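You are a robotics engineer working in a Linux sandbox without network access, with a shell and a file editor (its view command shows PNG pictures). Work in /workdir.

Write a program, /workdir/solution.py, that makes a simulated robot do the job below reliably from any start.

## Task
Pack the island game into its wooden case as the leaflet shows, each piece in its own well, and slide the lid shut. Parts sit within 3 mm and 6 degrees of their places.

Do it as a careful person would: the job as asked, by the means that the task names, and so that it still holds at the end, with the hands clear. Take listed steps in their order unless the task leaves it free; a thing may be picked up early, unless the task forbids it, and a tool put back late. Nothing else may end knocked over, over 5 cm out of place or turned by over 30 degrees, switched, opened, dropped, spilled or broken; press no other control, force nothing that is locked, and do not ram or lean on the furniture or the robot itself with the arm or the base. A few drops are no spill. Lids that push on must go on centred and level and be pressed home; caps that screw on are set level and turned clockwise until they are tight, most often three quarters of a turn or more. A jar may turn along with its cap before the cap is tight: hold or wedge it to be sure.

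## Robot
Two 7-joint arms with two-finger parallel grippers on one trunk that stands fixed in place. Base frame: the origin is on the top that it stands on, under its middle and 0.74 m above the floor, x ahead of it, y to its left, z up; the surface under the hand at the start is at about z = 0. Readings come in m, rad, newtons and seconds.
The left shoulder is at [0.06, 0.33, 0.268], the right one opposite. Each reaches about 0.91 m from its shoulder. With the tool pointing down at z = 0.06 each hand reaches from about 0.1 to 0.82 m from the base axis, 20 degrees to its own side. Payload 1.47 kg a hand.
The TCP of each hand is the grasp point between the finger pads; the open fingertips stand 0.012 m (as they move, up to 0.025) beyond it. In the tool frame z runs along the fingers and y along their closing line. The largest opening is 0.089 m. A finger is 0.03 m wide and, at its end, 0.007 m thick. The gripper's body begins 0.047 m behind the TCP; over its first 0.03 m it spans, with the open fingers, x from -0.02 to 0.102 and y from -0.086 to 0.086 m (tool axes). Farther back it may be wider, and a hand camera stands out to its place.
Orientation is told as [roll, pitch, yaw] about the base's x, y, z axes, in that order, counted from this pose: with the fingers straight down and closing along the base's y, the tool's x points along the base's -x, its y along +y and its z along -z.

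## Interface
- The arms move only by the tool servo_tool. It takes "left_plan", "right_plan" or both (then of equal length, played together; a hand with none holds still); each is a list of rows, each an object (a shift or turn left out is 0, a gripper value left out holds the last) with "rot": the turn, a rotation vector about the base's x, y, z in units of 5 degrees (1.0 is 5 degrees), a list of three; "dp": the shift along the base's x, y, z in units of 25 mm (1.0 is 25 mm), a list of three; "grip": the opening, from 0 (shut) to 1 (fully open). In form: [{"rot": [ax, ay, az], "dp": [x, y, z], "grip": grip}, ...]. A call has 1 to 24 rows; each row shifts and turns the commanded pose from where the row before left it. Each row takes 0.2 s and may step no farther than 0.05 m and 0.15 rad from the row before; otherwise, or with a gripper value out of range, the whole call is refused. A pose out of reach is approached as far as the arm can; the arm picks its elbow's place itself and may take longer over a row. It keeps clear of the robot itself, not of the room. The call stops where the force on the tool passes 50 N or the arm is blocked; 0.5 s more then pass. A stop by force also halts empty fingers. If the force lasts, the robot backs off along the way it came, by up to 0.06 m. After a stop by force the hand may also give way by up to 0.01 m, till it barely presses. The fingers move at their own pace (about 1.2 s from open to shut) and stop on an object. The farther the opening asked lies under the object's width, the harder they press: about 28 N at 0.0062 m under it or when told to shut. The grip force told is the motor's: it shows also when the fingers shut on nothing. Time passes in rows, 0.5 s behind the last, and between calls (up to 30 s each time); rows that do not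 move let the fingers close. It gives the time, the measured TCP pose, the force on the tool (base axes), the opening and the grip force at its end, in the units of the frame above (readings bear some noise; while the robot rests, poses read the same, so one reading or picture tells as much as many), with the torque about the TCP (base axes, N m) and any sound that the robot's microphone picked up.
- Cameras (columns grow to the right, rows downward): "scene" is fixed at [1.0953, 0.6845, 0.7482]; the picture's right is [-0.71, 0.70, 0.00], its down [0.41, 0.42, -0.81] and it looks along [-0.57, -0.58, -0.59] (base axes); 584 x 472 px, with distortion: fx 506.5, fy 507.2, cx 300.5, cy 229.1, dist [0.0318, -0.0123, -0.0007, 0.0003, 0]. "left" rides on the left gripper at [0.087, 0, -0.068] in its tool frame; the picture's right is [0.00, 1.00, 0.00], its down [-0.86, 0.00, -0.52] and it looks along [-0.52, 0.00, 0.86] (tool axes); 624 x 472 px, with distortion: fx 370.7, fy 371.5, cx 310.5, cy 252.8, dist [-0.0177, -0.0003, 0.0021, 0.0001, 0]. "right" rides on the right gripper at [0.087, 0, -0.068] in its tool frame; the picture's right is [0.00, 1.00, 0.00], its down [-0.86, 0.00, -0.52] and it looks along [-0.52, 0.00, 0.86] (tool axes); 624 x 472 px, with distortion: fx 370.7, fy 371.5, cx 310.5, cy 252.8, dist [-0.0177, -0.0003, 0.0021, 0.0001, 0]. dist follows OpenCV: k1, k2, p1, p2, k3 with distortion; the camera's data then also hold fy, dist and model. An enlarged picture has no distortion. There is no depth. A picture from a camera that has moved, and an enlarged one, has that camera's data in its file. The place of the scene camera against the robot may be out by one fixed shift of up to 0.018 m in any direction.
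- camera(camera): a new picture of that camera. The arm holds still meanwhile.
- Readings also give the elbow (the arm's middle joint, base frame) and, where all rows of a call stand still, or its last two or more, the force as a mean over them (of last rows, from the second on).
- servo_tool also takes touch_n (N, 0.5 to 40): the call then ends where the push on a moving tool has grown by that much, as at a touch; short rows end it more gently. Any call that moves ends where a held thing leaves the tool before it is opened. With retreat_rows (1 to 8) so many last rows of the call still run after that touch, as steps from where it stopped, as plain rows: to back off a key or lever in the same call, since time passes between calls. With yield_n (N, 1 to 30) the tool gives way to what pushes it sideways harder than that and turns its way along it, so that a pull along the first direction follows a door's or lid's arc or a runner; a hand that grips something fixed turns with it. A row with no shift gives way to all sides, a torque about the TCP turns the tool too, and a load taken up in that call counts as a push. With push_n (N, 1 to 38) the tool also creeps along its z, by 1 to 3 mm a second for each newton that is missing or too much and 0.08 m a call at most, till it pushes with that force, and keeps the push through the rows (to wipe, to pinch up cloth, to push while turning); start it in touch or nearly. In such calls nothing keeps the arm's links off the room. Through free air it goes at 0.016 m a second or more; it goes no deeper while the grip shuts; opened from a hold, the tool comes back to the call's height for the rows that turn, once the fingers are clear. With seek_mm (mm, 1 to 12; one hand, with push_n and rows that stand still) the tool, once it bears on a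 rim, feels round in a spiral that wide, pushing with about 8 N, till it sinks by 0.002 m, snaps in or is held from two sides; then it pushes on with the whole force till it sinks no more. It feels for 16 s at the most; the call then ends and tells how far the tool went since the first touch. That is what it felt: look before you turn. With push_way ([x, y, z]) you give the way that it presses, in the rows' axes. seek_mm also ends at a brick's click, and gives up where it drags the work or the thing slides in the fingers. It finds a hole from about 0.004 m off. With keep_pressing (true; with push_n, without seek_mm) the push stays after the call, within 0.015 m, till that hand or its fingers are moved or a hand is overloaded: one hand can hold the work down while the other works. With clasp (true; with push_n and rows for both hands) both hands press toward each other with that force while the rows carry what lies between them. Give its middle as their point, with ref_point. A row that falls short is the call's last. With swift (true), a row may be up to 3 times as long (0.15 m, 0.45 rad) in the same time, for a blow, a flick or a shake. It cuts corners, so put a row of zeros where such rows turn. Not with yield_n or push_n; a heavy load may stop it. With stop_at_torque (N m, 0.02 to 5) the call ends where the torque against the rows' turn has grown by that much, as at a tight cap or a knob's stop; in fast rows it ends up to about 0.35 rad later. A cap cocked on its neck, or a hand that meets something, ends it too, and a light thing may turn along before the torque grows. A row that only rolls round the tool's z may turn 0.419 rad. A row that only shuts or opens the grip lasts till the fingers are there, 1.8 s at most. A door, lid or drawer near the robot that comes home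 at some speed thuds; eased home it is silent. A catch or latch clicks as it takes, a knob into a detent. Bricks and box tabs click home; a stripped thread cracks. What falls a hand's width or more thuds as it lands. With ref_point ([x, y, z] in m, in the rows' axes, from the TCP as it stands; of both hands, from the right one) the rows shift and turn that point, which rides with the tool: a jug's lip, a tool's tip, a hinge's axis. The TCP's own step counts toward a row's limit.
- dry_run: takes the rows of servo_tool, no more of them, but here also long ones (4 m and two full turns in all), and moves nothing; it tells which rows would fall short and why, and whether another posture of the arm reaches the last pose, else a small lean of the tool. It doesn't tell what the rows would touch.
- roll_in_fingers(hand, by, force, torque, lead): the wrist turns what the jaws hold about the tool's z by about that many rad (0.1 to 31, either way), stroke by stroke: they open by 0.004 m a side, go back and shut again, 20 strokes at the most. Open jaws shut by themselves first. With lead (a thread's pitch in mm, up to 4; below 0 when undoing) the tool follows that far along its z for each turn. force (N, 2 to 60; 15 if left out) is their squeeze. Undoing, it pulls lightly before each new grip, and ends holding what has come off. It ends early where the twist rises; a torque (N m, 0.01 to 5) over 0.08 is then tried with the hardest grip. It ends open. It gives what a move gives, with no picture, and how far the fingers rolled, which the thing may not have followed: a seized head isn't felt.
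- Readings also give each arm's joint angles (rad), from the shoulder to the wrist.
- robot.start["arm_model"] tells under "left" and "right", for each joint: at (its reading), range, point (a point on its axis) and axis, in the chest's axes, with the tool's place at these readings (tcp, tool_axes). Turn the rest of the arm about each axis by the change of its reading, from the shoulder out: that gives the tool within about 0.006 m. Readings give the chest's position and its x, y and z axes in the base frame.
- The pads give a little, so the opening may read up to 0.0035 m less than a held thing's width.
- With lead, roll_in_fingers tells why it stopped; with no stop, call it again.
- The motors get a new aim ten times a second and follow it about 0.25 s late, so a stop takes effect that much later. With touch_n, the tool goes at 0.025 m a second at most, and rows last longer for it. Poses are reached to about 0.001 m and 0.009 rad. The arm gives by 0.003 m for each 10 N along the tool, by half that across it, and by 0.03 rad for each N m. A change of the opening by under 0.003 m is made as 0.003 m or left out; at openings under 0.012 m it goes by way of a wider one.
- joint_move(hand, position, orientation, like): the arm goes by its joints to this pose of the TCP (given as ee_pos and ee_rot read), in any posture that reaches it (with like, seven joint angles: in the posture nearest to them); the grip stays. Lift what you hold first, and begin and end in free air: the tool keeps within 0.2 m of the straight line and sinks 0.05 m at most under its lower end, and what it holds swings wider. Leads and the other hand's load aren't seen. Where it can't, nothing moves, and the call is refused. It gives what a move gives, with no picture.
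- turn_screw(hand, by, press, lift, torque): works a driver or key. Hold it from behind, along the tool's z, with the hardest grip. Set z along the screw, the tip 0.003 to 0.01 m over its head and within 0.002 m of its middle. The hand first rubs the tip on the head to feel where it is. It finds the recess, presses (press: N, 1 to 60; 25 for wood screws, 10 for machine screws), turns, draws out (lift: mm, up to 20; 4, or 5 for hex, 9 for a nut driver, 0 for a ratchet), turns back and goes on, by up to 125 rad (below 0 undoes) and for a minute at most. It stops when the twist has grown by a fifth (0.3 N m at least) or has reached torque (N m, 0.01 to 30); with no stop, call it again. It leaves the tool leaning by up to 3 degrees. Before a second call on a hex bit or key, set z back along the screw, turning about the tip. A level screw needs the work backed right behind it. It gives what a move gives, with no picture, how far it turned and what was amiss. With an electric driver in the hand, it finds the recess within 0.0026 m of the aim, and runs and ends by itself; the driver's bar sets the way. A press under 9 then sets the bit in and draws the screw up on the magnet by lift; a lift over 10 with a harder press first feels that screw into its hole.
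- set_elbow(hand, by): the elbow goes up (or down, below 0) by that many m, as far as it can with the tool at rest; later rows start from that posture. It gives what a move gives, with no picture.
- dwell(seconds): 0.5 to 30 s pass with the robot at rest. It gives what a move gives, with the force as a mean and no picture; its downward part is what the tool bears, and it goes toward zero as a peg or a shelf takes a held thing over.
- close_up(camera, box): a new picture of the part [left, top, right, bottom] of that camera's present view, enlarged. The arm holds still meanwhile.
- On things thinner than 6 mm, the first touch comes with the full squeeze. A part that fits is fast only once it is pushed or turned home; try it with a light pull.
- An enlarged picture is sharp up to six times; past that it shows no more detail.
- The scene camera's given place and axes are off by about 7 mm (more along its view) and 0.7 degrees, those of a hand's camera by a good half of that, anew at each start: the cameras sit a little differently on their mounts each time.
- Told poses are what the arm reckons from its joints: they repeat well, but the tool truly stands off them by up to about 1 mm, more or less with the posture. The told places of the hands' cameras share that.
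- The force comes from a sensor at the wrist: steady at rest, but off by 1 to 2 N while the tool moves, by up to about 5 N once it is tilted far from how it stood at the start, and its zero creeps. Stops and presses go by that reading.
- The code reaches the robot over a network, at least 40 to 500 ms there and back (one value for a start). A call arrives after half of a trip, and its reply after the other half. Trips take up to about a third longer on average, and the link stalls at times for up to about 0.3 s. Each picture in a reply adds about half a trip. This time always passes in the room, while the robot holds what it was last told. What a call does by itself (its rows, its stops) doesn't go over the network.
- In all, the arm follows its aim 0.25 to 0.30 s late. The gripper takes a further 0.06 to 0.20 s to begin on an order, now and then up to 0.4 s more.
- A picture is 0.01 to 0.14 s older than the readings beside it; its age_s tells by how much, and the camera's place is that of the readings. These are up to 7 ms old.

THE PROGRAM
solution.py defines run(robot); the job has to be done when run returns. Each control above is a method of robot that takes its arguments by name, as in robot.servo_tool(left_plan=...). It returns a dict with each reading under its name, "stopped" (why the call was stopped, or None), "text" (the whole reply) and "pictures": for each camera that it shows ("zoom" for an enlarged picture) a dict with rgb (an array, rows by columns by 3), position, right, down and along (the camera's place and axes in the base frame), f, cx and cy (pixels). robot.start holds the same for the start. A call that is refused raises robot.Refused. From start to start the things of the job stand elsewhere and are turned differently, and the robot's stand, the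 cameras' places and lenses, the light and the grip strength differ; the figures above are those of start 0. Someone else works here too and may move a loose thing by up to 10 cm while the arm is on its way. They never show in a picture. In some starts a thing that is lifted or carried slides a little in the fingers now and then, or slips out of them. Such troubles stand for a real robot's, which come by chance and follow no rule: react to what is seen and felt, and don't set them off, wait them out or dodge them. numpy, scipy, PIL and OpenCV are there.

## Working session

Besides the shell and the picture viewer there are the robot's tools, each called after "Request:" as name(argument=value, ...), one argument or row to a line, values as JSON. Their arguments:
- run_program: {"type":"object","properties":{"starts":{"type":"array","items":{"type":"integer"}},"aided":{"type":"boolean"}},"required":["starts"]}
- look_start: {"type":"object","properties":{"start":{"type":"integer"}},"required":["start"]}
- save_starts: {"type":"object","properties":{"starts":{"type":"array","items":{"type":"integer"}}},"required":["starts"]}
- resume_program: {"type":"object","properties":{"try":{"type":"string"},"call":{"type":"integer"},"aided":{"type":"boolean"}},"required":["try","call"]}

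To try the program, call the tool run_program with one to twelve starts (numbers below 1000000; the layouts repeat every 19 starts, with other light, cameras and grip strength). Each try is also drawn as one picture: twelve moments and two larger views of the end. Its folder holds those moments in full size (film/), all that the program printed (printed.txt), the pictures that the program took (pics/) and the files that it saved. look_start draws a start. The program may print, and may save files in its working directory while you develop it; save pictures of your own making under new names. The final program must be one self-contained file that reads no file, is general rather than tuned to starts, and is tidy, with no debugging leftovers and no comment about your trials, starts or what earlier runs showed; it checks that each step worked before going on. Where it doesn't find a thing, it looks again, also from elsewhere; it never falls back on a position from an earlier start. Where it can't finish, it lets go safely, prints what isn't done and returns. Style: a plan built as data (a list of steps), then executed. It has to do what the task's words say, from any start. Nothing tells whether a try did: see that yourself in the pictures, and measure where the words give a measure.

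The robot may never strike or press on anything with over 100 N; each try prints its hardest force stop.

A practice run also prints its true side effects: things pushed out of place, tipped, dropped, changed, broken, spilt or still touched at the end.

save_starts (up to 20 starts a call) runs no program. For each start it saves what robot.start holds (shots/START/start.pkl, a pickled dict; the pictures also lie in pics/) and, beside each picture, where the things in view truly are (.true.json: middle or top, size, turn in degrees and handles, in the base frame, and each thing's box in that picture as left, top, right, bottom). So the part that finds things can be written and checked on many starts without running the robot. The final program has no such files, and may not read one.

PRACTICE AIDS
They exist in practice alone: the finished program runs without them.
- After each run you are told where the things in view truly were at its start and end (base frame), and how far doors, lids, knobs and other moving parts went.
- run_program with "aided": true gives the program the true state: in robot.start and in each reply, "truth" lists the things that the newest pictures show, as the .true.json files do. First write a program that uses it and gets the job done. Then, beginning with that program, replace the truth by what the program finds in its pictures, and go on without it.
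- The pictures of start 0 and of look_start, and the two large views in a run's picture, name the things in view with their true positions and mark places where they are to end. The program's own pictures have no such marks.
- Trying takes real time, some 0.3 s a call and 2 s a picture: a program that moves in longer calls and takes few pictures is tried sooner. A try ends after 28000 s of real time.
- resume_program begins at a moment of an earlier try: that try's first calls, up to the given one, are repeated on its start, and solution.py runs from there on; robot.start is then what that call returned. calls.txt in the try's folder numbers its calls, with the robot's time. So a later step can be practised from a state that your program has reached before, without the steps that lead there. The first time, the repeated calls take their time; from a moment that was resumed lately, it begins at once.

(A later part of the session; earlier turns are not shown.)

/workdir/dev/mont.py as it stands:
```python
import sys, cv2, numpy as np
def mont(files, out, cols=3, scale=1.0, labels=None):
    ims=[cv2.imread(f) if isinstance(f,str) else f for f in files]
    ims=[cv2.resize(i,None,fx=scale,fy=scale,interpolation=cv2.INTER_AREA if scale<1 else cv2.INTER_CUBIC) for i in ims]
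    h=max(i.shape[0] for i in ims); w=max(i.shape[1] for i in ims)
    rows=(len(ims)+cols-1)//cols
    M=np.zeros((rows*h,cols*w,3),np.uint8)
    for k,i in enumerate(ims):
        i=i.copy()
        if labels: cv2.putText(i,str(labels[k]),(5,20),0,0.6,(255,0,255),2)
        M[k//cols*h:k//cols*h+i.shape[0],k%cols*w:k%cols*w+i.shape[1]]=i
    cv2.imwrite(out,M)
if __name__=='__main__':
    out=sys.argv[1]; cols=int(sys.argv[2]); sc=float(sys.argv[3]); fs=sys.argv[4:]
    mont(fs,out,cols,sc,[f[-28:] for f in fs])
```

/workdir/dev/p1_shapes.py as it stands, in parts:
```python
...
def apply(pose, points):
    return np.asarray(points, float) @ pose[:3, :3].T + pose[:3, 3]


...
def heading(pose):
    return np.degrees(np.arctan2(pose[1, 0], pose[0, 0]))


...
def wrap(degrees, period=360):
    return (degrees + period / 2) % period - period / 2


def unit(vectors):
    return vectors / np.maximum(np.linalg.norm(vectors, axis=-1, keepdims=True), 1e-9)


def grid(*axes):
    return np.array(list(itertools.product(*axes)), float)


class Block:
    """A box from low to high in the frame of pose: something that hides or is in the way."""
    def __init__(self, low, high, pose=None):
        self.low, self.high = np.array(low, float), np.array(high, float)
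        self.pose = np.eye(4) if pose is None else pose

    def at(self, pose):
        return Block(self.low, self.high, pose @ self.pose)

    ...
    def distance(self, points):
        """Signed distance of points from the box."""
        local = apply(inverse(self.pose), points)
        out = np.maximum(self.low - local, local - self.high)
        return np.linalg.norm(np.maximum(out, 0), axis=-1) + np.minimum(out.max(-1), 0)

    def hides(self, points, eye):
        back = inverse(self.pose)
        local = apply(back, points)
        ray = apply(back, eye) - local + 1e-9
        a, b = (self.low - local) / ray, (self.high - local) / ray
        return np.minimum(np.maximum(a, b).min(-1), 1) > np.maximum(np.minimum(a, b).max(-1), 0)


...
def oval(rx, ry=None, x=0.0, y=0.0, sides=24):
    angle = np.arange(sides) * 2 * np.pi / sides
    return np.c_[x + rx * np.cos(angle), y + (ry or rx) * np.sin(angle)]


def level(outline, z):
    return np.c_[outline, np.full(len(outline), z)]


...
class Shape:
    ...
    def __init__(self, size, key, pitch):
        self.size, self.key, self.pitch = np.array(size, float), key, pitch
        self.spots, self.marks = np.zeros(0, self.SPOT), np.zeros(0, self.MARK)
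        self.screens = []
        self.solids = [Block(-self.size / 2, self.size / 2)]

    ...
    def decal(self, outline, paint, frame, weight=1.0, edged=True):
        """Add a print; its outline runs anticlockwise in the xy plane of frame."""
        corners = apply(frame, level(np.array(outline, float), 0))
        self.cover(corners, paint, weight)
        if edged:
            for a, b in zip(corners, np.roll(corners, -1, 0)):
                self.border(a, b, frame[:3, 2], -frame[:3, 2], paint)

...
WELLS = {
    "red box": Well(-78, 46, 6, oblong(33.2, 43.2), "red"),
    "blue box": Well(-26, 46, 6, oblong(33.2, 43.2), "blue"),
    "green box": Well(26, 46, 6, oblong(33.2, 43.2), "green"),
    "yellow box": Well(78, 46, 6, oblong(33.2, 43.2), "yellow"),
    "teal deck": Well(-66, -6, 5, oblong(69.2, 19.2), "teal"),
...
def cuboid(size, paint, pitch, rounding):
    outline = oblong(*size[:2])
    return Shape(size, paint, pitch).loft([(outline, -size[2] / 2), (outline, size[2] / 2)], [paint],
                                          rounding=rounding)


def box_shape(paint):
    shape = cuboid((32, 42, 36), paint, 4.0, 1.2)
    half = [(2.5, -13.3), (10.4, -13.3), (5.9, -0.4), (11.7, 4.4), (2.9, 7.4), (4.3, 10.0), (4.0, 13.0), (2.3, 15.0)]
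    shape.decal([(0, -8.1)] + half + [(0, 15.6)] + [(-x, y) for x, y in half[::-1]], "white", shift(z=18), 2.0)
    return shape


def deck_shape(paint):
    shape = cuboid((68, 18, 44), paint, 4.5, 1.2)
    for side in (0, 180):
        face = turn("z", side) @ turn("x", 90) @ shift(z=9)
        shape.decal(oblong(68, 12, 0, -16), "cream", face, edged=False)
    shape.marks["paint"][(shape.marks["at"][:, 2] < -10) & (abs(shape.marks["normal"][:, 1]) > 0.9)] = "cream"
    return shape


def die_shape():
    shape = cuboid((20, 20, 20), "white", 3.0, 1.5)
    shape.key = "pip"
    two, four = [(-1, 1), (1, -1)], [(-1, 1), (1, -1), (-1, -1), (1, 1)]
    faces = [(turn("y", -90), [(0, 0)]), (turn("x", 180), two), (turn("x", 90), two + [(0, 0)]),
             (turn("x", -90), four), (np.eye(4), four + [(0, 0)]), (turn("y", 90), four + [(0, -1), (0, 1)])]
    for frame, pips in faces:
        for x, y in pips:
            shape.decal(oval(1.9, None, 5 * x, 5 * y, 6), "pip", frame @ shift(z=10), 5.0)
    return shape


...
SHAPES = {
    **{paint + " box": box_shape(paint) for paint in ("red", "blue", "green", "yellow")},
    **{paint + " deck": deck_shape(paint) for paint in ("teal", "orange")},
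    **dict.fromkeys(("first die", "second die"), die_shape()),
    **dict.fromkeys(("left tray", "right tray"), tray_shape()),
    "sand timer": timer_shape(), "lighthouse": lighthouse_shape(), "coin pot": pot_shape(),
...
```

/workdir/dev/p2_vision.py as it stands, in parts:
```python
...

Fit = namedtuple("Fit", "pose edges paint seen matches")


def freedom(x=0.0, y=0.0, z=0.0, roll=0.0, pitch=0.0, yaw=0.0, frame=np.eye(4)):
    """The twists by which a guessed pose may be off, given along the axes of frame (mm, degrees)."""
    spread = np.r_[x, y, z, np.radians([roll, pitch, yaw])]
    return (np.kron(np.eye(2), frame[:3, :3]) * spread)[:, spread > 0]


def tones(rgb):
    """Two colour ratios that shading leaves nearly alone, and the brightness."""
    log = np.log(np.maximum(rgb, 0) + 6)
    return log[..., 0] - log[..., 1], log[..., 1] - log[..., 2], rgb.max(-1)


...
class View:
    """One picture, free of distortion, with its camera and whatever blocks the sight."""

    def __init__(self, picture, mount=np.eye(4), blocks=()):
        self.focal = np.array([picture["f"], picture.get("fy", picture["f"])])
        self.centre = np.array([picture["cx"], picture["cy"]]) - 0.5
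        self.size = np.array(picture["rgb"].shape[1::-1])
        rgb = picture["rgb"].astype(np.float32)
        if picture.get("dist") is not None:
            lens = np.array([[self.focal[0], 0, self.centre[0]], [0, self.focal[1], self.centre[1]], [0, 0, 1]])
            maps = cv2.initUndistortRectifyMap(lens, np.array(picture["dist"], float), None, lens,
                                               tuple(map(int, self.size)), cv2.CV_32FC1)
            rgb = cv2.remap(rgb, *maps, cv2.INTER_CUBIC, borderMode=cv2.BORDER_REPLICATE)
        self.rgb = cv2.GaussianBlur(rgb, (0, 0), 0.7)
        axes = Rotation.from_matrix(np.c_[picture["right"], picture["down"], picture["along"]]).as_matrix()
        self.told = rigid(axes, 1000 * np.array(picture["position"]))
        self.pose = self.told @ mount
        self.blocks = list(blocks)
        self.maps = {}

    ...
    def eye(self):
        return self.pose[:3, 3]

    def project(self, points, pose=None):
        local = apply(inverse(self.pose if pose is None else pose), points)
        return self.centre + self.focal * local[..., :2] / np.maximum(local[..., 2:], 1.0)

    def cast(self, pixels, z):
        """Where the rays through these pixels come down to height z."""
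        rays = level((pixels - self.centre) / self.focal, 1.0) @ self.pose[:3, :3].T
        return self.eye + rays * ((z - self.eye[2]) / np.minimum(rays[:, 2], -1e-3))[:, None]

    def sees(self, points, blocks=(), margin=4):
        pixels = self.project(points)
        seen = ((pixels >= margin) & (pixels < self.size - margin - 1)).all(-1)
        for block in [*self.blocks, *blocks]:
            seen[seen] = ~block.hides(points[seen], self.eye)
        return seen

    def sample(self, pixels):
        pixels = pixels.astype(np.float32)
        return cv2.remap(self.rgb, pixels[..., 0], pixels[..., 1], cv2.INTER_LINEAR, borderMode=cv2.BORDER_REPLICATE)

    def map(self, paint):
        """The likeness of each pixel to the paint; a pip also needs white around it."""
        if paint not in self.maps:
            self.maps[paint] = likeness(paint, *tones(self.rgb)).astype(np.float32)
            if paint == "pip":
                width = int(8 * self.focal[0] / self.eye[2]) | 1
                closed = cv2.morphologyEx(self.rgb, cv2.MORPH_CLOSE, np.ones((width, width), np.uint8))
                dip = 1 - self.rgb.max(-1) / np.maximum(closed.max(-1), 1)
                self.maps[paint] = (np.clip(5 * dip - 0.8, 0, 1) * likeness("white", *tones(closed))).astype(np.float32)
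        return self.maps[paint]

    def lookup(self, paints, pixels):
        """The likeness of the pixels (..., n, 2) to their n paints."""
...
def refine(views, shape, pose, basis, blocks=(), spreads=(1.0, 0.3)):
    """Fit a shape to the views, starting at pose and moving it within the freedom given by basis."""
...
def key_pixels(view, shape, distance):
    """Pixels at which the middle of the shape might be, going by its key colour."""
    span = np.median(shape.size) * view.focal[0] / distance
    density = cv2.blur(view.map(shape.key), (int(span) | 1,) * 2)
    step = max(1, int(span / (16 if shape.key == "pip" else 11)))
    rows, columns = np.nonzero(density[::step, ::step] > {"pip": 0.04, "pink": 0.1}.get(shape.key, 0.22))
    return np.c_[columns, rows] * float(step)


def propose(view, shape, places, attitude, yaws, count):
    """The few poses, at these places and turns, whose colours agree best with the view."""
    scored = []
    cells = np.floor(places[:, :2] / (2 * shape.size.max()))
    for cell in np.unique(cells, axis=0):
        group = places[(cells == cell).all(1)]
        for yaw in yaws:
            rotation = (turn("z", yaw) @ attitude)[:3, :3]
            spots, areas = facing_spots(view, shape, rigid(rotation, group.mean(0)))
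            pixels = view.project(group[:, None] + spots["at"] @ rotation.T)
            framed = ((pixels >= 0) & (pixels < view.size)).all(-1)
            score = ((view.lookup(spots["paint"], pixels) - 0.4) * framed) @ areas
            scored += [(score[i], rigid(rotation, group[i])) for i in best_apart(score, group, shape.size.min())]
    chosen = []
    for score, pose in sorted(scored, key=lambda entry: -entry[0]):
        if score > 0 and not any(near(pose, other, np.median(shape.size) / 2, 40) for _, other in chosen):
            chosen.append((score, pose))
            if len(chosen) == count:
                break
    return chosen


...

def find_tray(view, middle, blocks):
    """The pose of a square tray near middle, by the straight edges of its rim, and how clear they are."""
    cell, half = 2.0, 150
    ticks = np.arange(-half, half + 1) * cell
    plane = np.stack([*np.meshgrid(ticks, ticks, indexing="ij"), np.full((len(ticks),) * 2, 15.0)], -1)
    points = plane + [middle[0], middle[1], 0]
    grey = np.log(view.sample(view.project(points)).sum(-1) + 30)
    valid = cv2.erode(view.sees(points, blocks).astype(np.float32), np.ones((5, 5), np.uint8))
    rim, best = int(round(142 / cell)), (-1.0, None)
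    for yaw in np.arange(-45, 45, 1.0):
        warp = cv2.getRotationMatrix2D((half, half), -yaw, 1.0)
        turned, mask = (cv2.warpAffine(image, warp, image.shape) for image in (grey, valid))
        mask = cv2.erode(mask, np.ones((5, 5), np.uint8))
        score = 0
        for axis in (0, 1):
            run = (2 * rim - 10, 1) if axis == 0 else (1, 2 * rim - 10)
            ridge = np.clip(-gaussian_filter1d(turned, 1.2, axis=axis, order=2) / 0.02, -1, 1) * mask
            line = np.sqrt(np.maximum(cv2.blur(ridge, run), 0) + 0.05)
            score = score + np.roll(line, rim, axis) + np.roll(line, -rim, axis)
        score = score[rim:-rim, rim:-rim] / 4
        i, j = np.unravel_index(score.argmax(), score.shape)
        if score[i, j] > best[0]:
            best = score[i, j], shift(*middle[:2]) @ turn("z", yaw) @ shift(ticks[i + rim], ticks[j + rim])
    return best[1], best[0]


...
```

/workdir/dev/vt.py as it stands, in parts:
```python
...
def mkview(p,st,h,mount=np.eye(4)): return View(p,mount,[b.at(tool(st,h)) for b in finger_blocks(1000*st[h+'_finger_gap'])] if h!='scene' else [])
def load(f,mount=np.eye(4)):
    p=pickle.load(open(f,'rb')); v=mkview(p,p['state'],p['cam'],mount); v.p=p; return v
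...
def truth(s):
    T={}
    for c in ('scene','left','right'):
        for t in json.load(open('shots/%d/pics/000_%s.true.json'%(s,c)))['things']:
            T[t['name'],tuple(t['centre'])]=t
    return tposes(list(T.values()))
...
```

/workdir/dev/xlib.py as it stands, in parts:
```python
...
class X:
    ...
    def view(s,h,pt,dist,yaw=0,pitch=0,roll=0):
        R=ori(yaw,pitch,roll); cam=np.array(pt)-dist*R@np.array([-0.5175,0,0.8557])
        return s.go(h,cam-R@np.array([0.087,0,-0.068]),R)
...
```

View /workdir/dev/m.png

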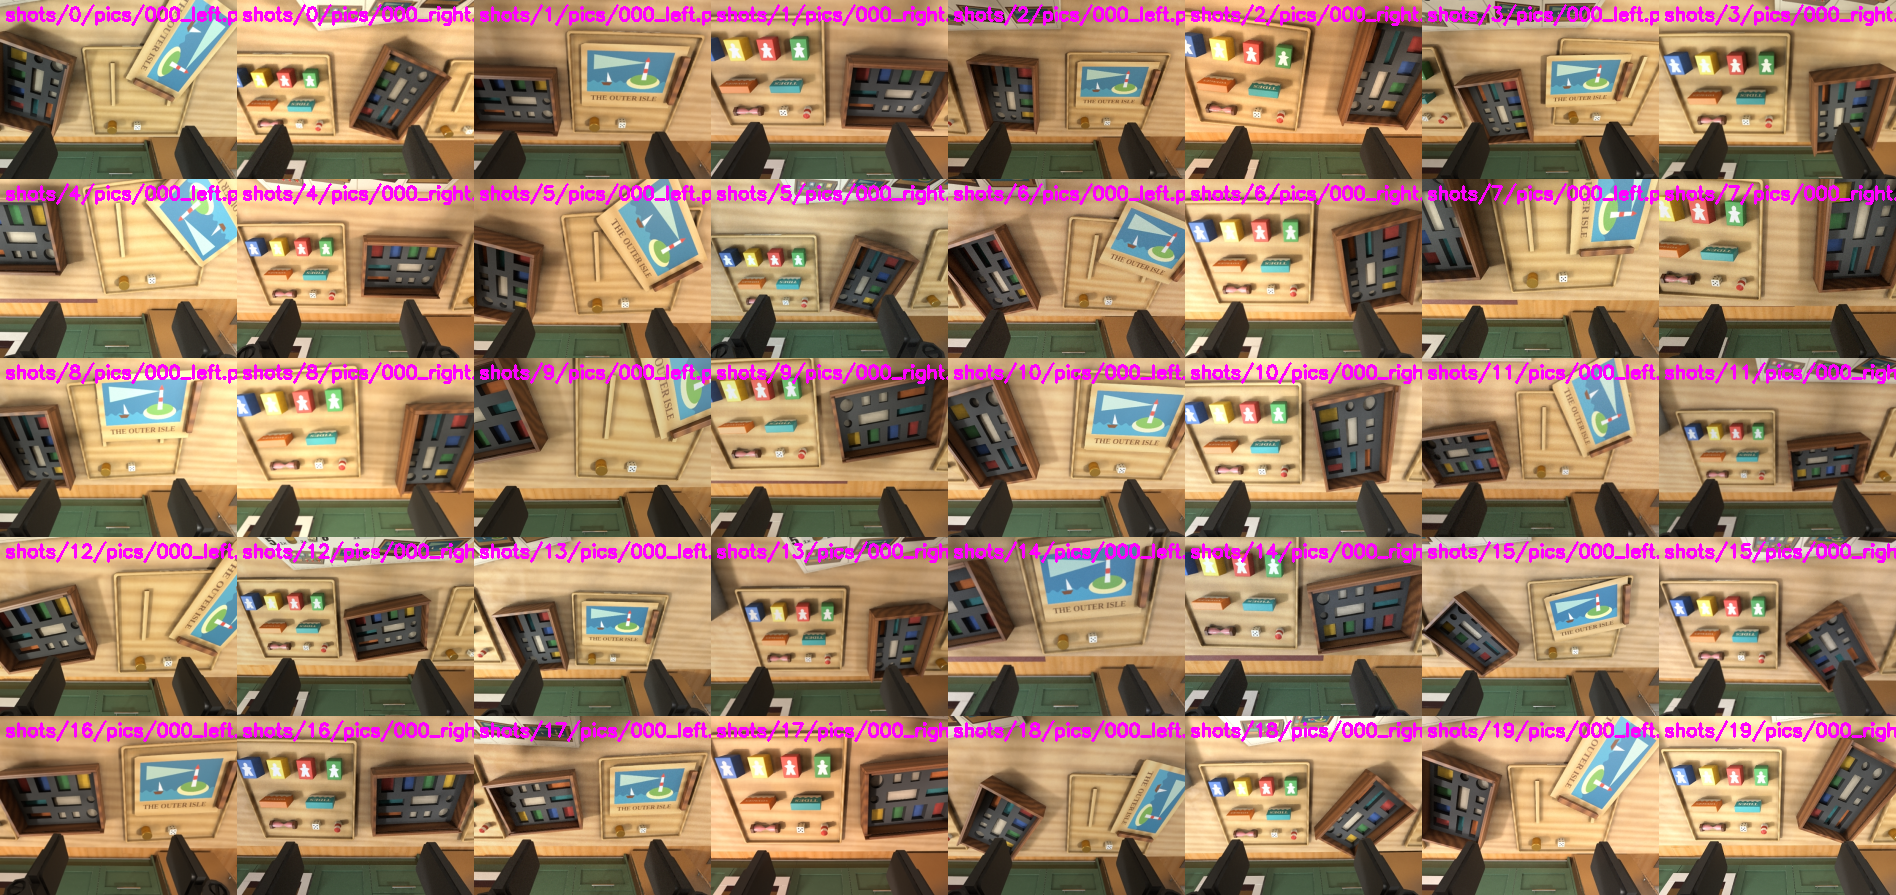

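```bash
cd /workdir && python3 - <<'EOF'
import re
f='dev/p1_shapes.py'; s=open(f).read()
s=s.replace('''    shape = cuboid((32, 42, 36), paint, 4.0, 1.2)
    half = [(2.5, -13.3), (10.4, -13.3), (5.9, -0.4), (11.7, 4.4), (2.9, 7.4), (4.3, 10.0), (4.0, 13.0), (2.3, 15.0)]
    shape.decal([(0, -8.1)] + half + [(0, 15.6)]''','''    shape = cuboid((32, 42, 36), paint, 4.0, 2.0)
    half = [(2.5, -14.5), (10.4, -14.5), (5.9, -1.4), (11.7, 3.4), (2.9, 6.4), (4.3, 9.1), (4.0, 12.1), (2.3, 14.1)]
    shape.decal([(0, -9.2)] + half + [(0, 14.7)]''')
s=s.replace('paint, 4.5, 1.2)','paint, 4.5, 1.7)').replace('"white", 3.0, 1.5)','"white", 3.0, 1.6)')
s=s.replace('''    def hides(self, points, eye):
        hidden = np.zeros(len(points), bool)''','''    def bottom(self, pose):
        return apply(pose, self.marks["at"])[:, 2].min()

    def hides(self, points, eye):
        hidden = np.zeros(len(points), bool)''')
open(f,'w').write(s)
f='dev/p2_vision.py'; s=open(f).read()
s=s.replace('def __init__(self, picture, mount=np.eye(4), blocks=()):','def __init__(self, picture, mount=np.eye(4), blocks=(), gains=1.0):')
s=s.replace('rgb = picture["rgb"].astype(np.float32)','rgb = (picture["rgb"] * gains).astype(np.float32)')
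s=s.replace('''    def map(self, paint):''','''    def balance(self):
        """The gains that take the colour cast out of this camera, going by the wooden top."""
        points = level(grid(range(330, 690, 10), range(-500, 500, 10)), 0)
        a, b, _ = tones(np.median(self.sample(self.project(points[self.sees(points)])[None])[0], axis=0))
        return np.exp([0.19 - a, 0.0, b - 0.33])

    def map(self, paint):''')
s=s.replace('''def find_tray(''','''def detect(view, shape, attitudes, height, blocks=(), slack=0.0):
    """Fits of the shape anywhere in the view, best first; height(pose) tells how high a pose would rest."""
    pixels = key_pixels(view, shape, 1.1 * view.eye[2])
    proposals = []
    for attitude in attitudes:
        places = view.cast(pixels, height(attitude))
        places = places[view.sees(places, blocks, 0) & (WORKSPACE.distance(places) < 0)]
        proposals += propose(view, shape, places, attitude, range(0, 360, 10), 3)
    fits = []
    for _, pose in sorted(proposals, key=lambda entry: -entry[0])[:2 + 2 * len(attitudes)]:
        pose[:3, 3] = view.cast(view.project(pose[None, :3, 3]), height(pose))[0]
        reach = np.sqrt(shape.size.max()) / 2
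        fits.append(refine([view], shape, pose, freedom(reach, reach, slack, yaw=20 / reach), blocks))
    return sorted(fits, key=lambda fit: -fit.edges - fit.paint)


def find_tray(''')
s=s.replace('''Fit = namedtuple("Fit", "pose edges paint seen matches")
''','''Fit = namedtuple("Fit", "pose edges paint seen matches")
WORKSPACE = Block((100, -750, -10), (760, 750, 300))
''')
open(f,'w').write(s)
EOF
cat > dev/t10.py <<'EOF'
exec(open('dev/vt.py').read())
R={}
for s in range(int(sys.argv[1]),20,2):
    st=pickle.load(open('shots/%d/start.pkl'%s,'rb')); P=truth(s)
    for h,names in (('right',['case']+list(WELLS)[:8]+['first die']),('left',['coin pot','second die','lid'])):
        v=mkview(st['pictures'][h],st,h); v=View(st['pictures'][h],np.eye(4),v.blocks,v.balance())
        for n in names:
            t=time.time(); sh=SHAPES[n]; z=P[n][2,3]
            bl=[b.at(P[k]) for k in ('leaflet','case') if k!=n for b in SHAPES[k].solids]
            F=detect(v,sh,[np.eye(4)],lambda p:z,bl,6.0)
            if not F: print(s,n,'none'); continue
            f=F[0]; d=np.linalg.norm((f.pose-P[n])[:2,3]); dy=wrap(heading(f.pose)-heading(P[n]))
            wrong=[g for g in F if np.linalg.norm((g.pose-P[n])[:2,3])>25]
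            print('%2d %-12s d %5.1f dyaw %6.1f e %.2f p %.2f s %.2f  t %.1f wrong %s'%(s,n,d,dy,f.edges,f.paint,f.seen,time.time()-t,'%.2f %.2f'%(wrong[0].edges,wrong[0].paint) if wrong else ''))
EOF
export OMP_NUM_THREADS=1 OPENBLAS_NUM_THREADS=1; (timeout 550 python3 dev/t10.py 0 > dev/o0.txt 2>&1 &  timeout 550 python3 dev/t10.py 1 > dev/o1.txt 2>&1; wait); cat dev/o0.txt dev/o1.txt | python3 -c "
import sys,re,collections,numpy as np
D=collections.defaultdict(list)
for l in sys.stdin:
    m=re.match(r' ?(\d+) (.*?) +d +(\S+) dyaw +(\S+) e (\S+) p (\S+) s (\S+)  t (\S+) wrong (.*)',l)
    if not m: print(l.strip()); continue
    if float(m[3])>15: print('BAD',l.strip()); continue
    D[m[2]].append([float(x) for x in m.groups()[2:8]]+([float(x) for x in m[9].split()] or [0,0]))
for k,v in D.items():
    v=np.array(v); w=v[(v[:,6]+v[:,7]).argmax(),6:]; print('%-12s n%d e %.2f/%.2f p %.2f/%.2f t %.1f wrong %s'%(k,len(v),v[:,2].min(),np.median(v[:,2]),v[:,3].min(),np.median(v[:,3]),v[:,5].mean(),w),v[:,1].round().astype(int).tolist())
"
```

```text
0 blue box none
BAD 0 orange deck  d 630.8 dyaw    3.8 e 0.40 p 1.00 s 0.78  t 6.2 wrong 0.40 1.00
0 first die none
BAD 2 orange deck  d 568.8 dyaw   25.8 e 0.20 p 0.89 s 0.77  t 3.8 wrong 0.20 0.89
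2 first die none
BAD 4 orange deck  d 391.8 dyaw   -0.4 e 0.44 p 0.94 s 1.00  t 6.0 wrong 0.44 0.94
BAD 4 lighthouse   d 200.7 dyaw   20.0 e 0.24 p 0.73 s 0.82  t 1.9 wrong 0.24 0.73
BAD 4 first die    d 367.2 dyaw    0.5 e 0.31 p 0.59 s 0.75  t 0.4 wrong 0.31 0.59
BAD 6 orange deck  d 489.7 dyaw -168.7 e 0.15 p 0.74 s 0.44  t 8.0 wrong 0.15 0.74
BAD 6 lighthouse   d 199.2 dyaw  -70.5 e 0.47 p 0.50 s 1.00  t 2.6 wrong 0.47 0.50
6 first die none
BAD 8 orange deck  d 341.7 dyaw   -3.2 e 0.50 p 0.97 s 1.00  t 6.7 wrong 0.50 0.97
8 first die none
8 second die none
BAD 10 orange deck  d 543.9 dyaw -179.8 e 0.23 p 0.82 s 0.85  t 7.8 wrong 0.23 0.82
BAD 10 lighthouse   d 197.5 dyaw   89.4 e 0.54 p 0.48 s 1.00  t 2.2 wrong 0.54 0.48
BAD 12 orange deck  d 456.0 dyaw   -0.3 e 0.46 p 0.83 s 1.00  t 5.2 wrong 0.46 0.83
BAD 12 lighthouse   d 201.6 dyaw   79.1 e 0.55 p 0.44 s 1.00  t 1.4 wrong 0.55 0.44
BAD 14 orange deck  d 491.7 dyaw -178.4 e 0.37 p 0.95 s 0.86  t 4.2 wrong 0.37 0.95
BAD 16 orange deck  d 190.8 dyaw    1.0 e 0.40 p 0.98 s 1.00  t 6.4 wrong 0.40 0.98
BAD 16 lighthouse   d 193.5 dyaw   10.7 e 0.41 p 0.66 s 0.85  t 2.6 wrong 0.41 0.66
BAD 18 orange deck  d 595.2 dyaw    1.0 e 0.30 p 0.81 s 0.86  t 5.7 wrong 0.30 0.81
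BAD 18 lighthouse   d 288.5 dyaw  -79.6 e 0.41 p 0.66 s 0.69  t 1.8 wrong 0.41 0.66
BAD 1 orange deck  d 563.4 dyaw -175.2 e 0.25 p 0.87 s 0.99  t 3.5 wrong 0.25 0.87
BAD 3 orange deck  d 548.5 dyaw -162.0 e 0.25 p 0.90 s 0.62  t 2.8 wrong 0.25 0.90
BAD 5 orange deck  d 595.5 dyaw    9.6 e 0.14 p 0.97 s 0.64  t 5.0 wrong 0.14 0.97
5 sand timer none
7 blue box none
BAD 7 orange deck  d 305.2 dyaw    3.8 e 0.47 p 0.92 s 1.00  t 2.1 wrong 0.47 0.92
BAD 9 orange deck  d 413.6 dyaw  178.3 e 0.29 p 0.86 s 1.00  t 4.4 wrong 0.29 0.86
BAD 11 orange deck  d 414.9 dyaw    0.3 e 0.43 p 0.98 s 1.00  t 5.9 wrong 0.43 0.98
BAD 11 lighthouse   d 293.9 dyaw  100.0 e 0.31 p 0.69 s 0.70  t 1.2 wrong 0.31 0.69
11 first die none
11 second die none
BAD 13 orange deck  d 565.8 dyaw    6.5 e 0.24 p 0.91 s 0.70  t 4.9 wrong 0.24 0.91
BAD 13 lighthouse   d 194.7 dyaw   39.5 e 0.44 p 0.54 s 1.00  t 1.5 wrong 0.44 0.54
BAD 13 first die    d 321.8 dyaw   81.2 e 0.12 p 0.45 s 0.35  t 1.0 wrong 0.12 0.45
13 second die none
BAD 15 orange deck  d 607.4 dyaw -169.7 e 0.27 p 0.78 s 1.00  t 6.2 wrong 0.27 0.78
BAD 15 lighthouse   d 195.7 dyaw  -40.8 e 0.40 p 0.48 s 1.00  t 1.7 wrong 0.40 0.48
15 first die none
BAD 17 orange deck  d 506.3 dyaw -169.4 e 0.18 p 0.79 s 0.64  t 5.1 wrong 0.18 0.79
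BAD 17 lighthouse   d 191.8 dyaw   49.0 e 0.40 p 0.53 s 1.00  t 2.4 wrong 0.40 0.53
17 first die none
BAD 19 orange deck  d 379.7 dyaw -178.8 e 0.36 p 0.92 s 1.00  t 7.4 wrong 0.36 0.92
case         n20 e 0.86/0.94 p 0.81/0.90 t 0.6 wrong [0.45 0.53] [0, 0, 0, 0, 0, 0, -1, 0, -1, 1, -1, 0, 0, 0, 0, 0, 0, 0, 0, 0]
red box      n20 e 0.90/0.97 p 0.55/0.81 t 0.5 wrong [0.35 0.79] [0, 0, 0, 0, 0, 0, 0, 0, 0, 0, 0, 0, 0, 0, 0, 0, 0, 0, 0, 0]
green box    n20 e 0.84/0.94 p 0.53/0.79 t 0.6 wrong [0.32 0.51] [0, -1, 0, -1, 0, 0, 0, 0, 0, 0, 0, 0, 0, 0, 0, -1, 0, -1, 0, 0]
yellow box   n20 e 0.92/0.96 p 0.41/0.77 t 0.5 wrong [0. 0.] [0, 0, 0, 0, 0, 0, 0, 0, 0, 0, 1, 0, 0, 0, 0, 0, 0, -1, 0, 0]
teal deck    n20 e 0.84/0.93 p 0.64/0.74 t 0.3 wrong [0.51 0.53] [-180, 0, 0, 0, 180, 0, 180, 0, 180, 1, 0, -180, -180, 0, 0, -180, -180, 0, -180, -180]
sand timer   n19 e 0.63/0.83 p 0.77/0.86 t 1.3 wrong [0.31 0.7 ] [0, 0, 0, 0, 180, 0, 180, -179, 179, 1, -180, -179, 180, 180, 1, 1, 180, -180, 1]
lighthouse   n10 e 0.80/0.85 p 0.51/0.58 t 2.8 wrong [0. 0.] [11, 17, 68, -27, 20, -160, -149, 64, -52, -59]
coin pot     n20 e 0.61/0.91 p 0.66/0.94 t 0.3 wrong [0. 0.] [129, 19, -8, 174, 37, -87, -121, -163, -94, 60, -179, -78, -173, -14, -6, -109, 30, 155, -73, -69]
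second die   n17 e 0.77/0.86 p 0.57/0.68 t 0.3 wrong [0. 0.] [1, 1, 0, 0, 0, 0, -87, 1, 1, 1, 1, 0, 1, 0, 1, -92, -1]
lid          n20 e 0.69/0.91 p 0.67/0.92 t 0.5 wrong [0.61 0.63] [0, 0, -1, 0, 0, 0, 0, 0, 0, -1, 0, 2, 0, 0, 0, 0, 0, 0, 0, 1]
blue box     n18 e 0.62/0.96 p 0.68/0.79 t 0.5 wrong [0. 0.] [0, 0, 1, 0, 1, 0, -177, 0, 1, -158, 1, 0, -177, 1, 1, 0, 1, 1]
first die    n11 e 0.70/0.78 p 0.60/0.65 t 0.8 wrong [0. 0.] [178, 176, 179, 178, -92, 178, -92, 178, 179, 176, 179]
```

```bash
cd /workdir && python3 - <<'EOF'
f='dev/p2_vision.py'; s=open(f).read()
s=s.replace('''            score = ((view.lookup(spots["paint"], pixels) - 0.4) * framed) @ areas
''','''            halo = view.project(group[:, None] + surround(shape, rotation, group.mean(0) - view.eye))
            spill = view.lookup(np.full(halo.shape[1], shape.key), halo).mean(1, keepdims=True)
            score = ((view.lookup(spots["paint"], pixels) - 0.3 - 0.7 * spill) * framed) @ areas
''')
s=s.replace('''def propose(view''','''def surround(shape, rotation, sight):
    """Points just outside the outline that the turned shape shows along the line of sight."""
    across = unit(np.cross(sight, [0.3, 1, 0]))
    ways = oval(1, sides=12) @ [across, unit(np.cross(sight, across))]
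    points = shape.marks["at"] @ rotation.T
    return points[(points @ ways.T).argmax(0)] + 4 * ways


def propose(view''')
s=s.replace('''    rows, columns = np.nonzero(density[::step, ::step] > {"pip": 0.04, "pink": 0.1}.get(shape.key, 0.22))
''','''    density -= cv2.blur(view.map(shape.key), (int(4 * span) | 1,) * 2)
    rows, columns = np.nonzero(density[::step, ::step] > {"pip": 0.03, "pink": 0.08}.get(shape.key, 0.17))
''')
s=s.replace("np.clip(5 * dip - 0.8, 0, 1)","np.clip(7 * dip - 0.7, 0, 1)")
open(f,'w').write(s)
f='dev/t10.py'; s=open(f).read()
s=s.replace("for k in ('leaflet','case') if k!=n","for k in ['leaflet','case']+names[:names.index(n)] if k!=n")
open(f,'w').write(s)
open('dev/sum10.py','w').write('''import sys,re,collections,numpy as np
D=collections.defaultdict(list)
for l in sys.stdin:
    m=re.match(r' ?(\\d+) (.*?) +d +(\\S+) dyaw +(\\S+) e (\\S+) p (\\S+) s (\\S+)  t (\\S+) wrong (.*)',l)
    if not m: print(l.strip()); continue
    if float(m[3])>15: print('BAD',l.strip()); continue
    D[m[2]].append([float(x) for x in m.groups()[2:8]]+([float(x) for x in m[9].split()] or [0,0]))
for k,v in D.items():
    v=np.array(v); w=v[(v[:,6]+v[:,7]).argmax(),6:]; print('%-12s n%d e %.2f/%.2f p %.2f/%.2f t %.1f wrong %s'%(k,len(v),v[:,2].min(),np.median(v[:,2]),v[:,3].min(),np.median(v[:,3]),v[:,5].mean(),w))
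''')
EOF
export OMP_NUM_THREADS=1 OPENBLAS_NUM_THREADS=1; (timeout 550 python3 dev/t10.py 0 > dev/o0.txt 2>&1 &  timeout 550 python3 dev/t10.py 1 > dev/o1.txt 2>&1; wait); cat dev/o0.txt dev/o1.txt | python3 dev/sum10.py; python3 dev/mont.py dev/m.png 4 0.7 runs/004_start4/{a_pot,a_die,b_die,b_pawn,b_timer,b_deck}.png runs/005_start4/{pawn_sidez,timer_sidez}.png
```

```text
0 blue box none
BAD 0 orange deck  d 267.7 dyaw   70.4 e 0.64 p 0.94 s 0.64  t 2.1 wrong 0.64 0.94
BAD 0 first die    d  96.4 dyaw -133.1 e 0.38 p 0.40 s 0.78  t 1.4 wrong 0.38 0.40
BAD 2 orange deck  d 392.9 dyaw -174.9 e 0.51 p 0.85 s 0.80  t 1.8 wrong 0.51 0.85
BAD 4 orange deck  d 391.8 dyaw   -0.4 e 0.44 p 0.94 s 1.00  t 2.5 wrong 0.44 0.94
BAD 6 orange deck  d 317.7 dyaw    0.1 e 0.42 p 0.84 s 1.00  t 2.6 wrong 0.42 0.84
BAD 6 lighthouse   d 273.6 dyaw  -79.7 e 0.28 p 0.61 s 0.82  t 1.3 wrong 0.28 0.61
BAD 8 orange deck  d 332.2 dyaw  177.1 e 0.37 p 0.96 s 1.00  t 2.8 wrong 0.37 0.96
8 second die none
BAD 10 orange deck  d 314.8 dyaw    0.6 e 0.39 p 0.82 s 0.90  t 2.7 wrong 0.39 0.82
BAD 12 orange deck  d 205.3 dyaw   -1.3 e 0.53 p 0.81 s 0.92  t 2.5 wrong 0.53 0.81
BAD 12 lighthouse   d 173.8 dyaw   40.6 e 0.38 p 0.54 s 0.76  t 1.1 wrong 0.38 0.54
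BAD 14 orange deck  d 221.5 dyaw    2.0 e 0.59 p 0.87 s 0.92  t 3.0 wrong 0.59 0.87
BAD 16 orange deck  d 329.2 dyaw    0.6 e 0.41 p 0.99 s 1.00  t 2.8 wrong 0.41 0.99
BAD 16 lighthouse   d 192.9 dyaw  130.7 e 0.42 p 0.74 s 0.83  t 1.1 wrong 0.42 0.74
BAD 18 orange deck  d 179.1 dyaw -178.7 e 0.47 p 0.80 s 0.95  t 2.3 wrong 0.47 0.80
BAD 18 lighthouse   d 288.5 dyaw  -79.6 e 0.41 p 0.66 s 0.69  t 0.7 wrong 0.41 0.66
BAD 1 orange deck  d 321.4 dyaw   -0.2 e 0.42 p 0.72 s 0.86  t 1.9 wrong 0.42 0.72
BAD 5 sand timer   d  19.1 dyaw -167.1 e 0.53 p 0.45 s 0.85  t 0.3 wrong
BAD 7 blue box     d 425.7 dyaw   96.9 e 0.36 p 0.21 s 0.78  t 0.2 wrong 0.36 0.21
BAD 7 orange deck  d 407.9 dyaw    4.3 e 0.40 p 0.92 s 0.93  t 1.7 wrong 0.40 0.92
BAD 9 blue box     d 466.2 dyaw   10.8 e 0.37 p 0.23 s 0.74  t 0.3 wrong 0.37 0.23
BAD 9 orange deck  d 227.1 dyaw   -2.7 e 0.67 p 0.79 s 0.71  t 2.5 wrong 0.67 0.79
BAD 11 orange deck  d 232.9 dyaw  179.8 e 0.35 p 1.00 s 1.00  t 2.6 wrong 0.35 1.00
BAD 11 lighthouse   d 294.6 dyaw -150.0 e 0.31 p 0.67 s 0.69  t 0.6 wrong 0.31 0.67
BAD 17 orange deck  d 326.3 dyaw    0.2 e 0.47 p 0.82 s 1.00  t 2.1 wrong 0.47 0.82
BAD 17 lighthouse   d 290.8 dyaw  139.9 e 0.37 p 0.42 s 0.72  t 0.9 wrong 0.37 0.42
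17 first die none
BAD 19 orange deck  d 183.3 dyaw    0.8 e 0.38 p 0.93 s 1.00  t 3.1 wrong 0.38 0.93
case         n20 e 0.86/0.94 p 0.81/0.90 t 0.6 wrong [0.45 0.44]
red box      n20 e 0.90/0.97 p 0.55/0.81 t 0.6 wrong [0. 0.]
green box    n20 e 0.84/0.94 p 0.53/0.79 t 0.5 wrong [0. 0.]
yellow box   n20 e 0.92/0.96 p 0.41/0.77 t 0.6 wrong [0. 0.]
teal deck    n20 e 0.84/0.93 p 0.64/0.74 t 0.4 wrong [0.24 0.37]
sand timer   n19 e 0.63/0.83 p 0.77/0.86 t 1.0 wrong [0.31 0.7 ]
lighthouse   n14 e 0.80/0.86 p 0.38/0.55 t 1.2 wrong [0. 0.]
coin pot     n20 e 0.63/0.91 p 0.66/0.94 t 0.4 wrong [0. 0.]
second die   n19 e 0.76/0.87 p 0.62/0.68 t 0.7 wrong [0.54 0.62]
lid          n20 e 0.69/0.91 p 0.67/0.92 t 0.5 wrong [0.61 0.63]
blue box     n17 e 0.62/0.97 p 0.68/0.78 t 0.6 wrong [0. 0.]
first die    n18 e 0.59/0.75 p 0.28/0.64 t 1.1 wrong [0. 0.]
orange deck  n4 e 0.86/0.91 p 0.90/0.95 t 1.9 wrong [0.37 0.95]
```

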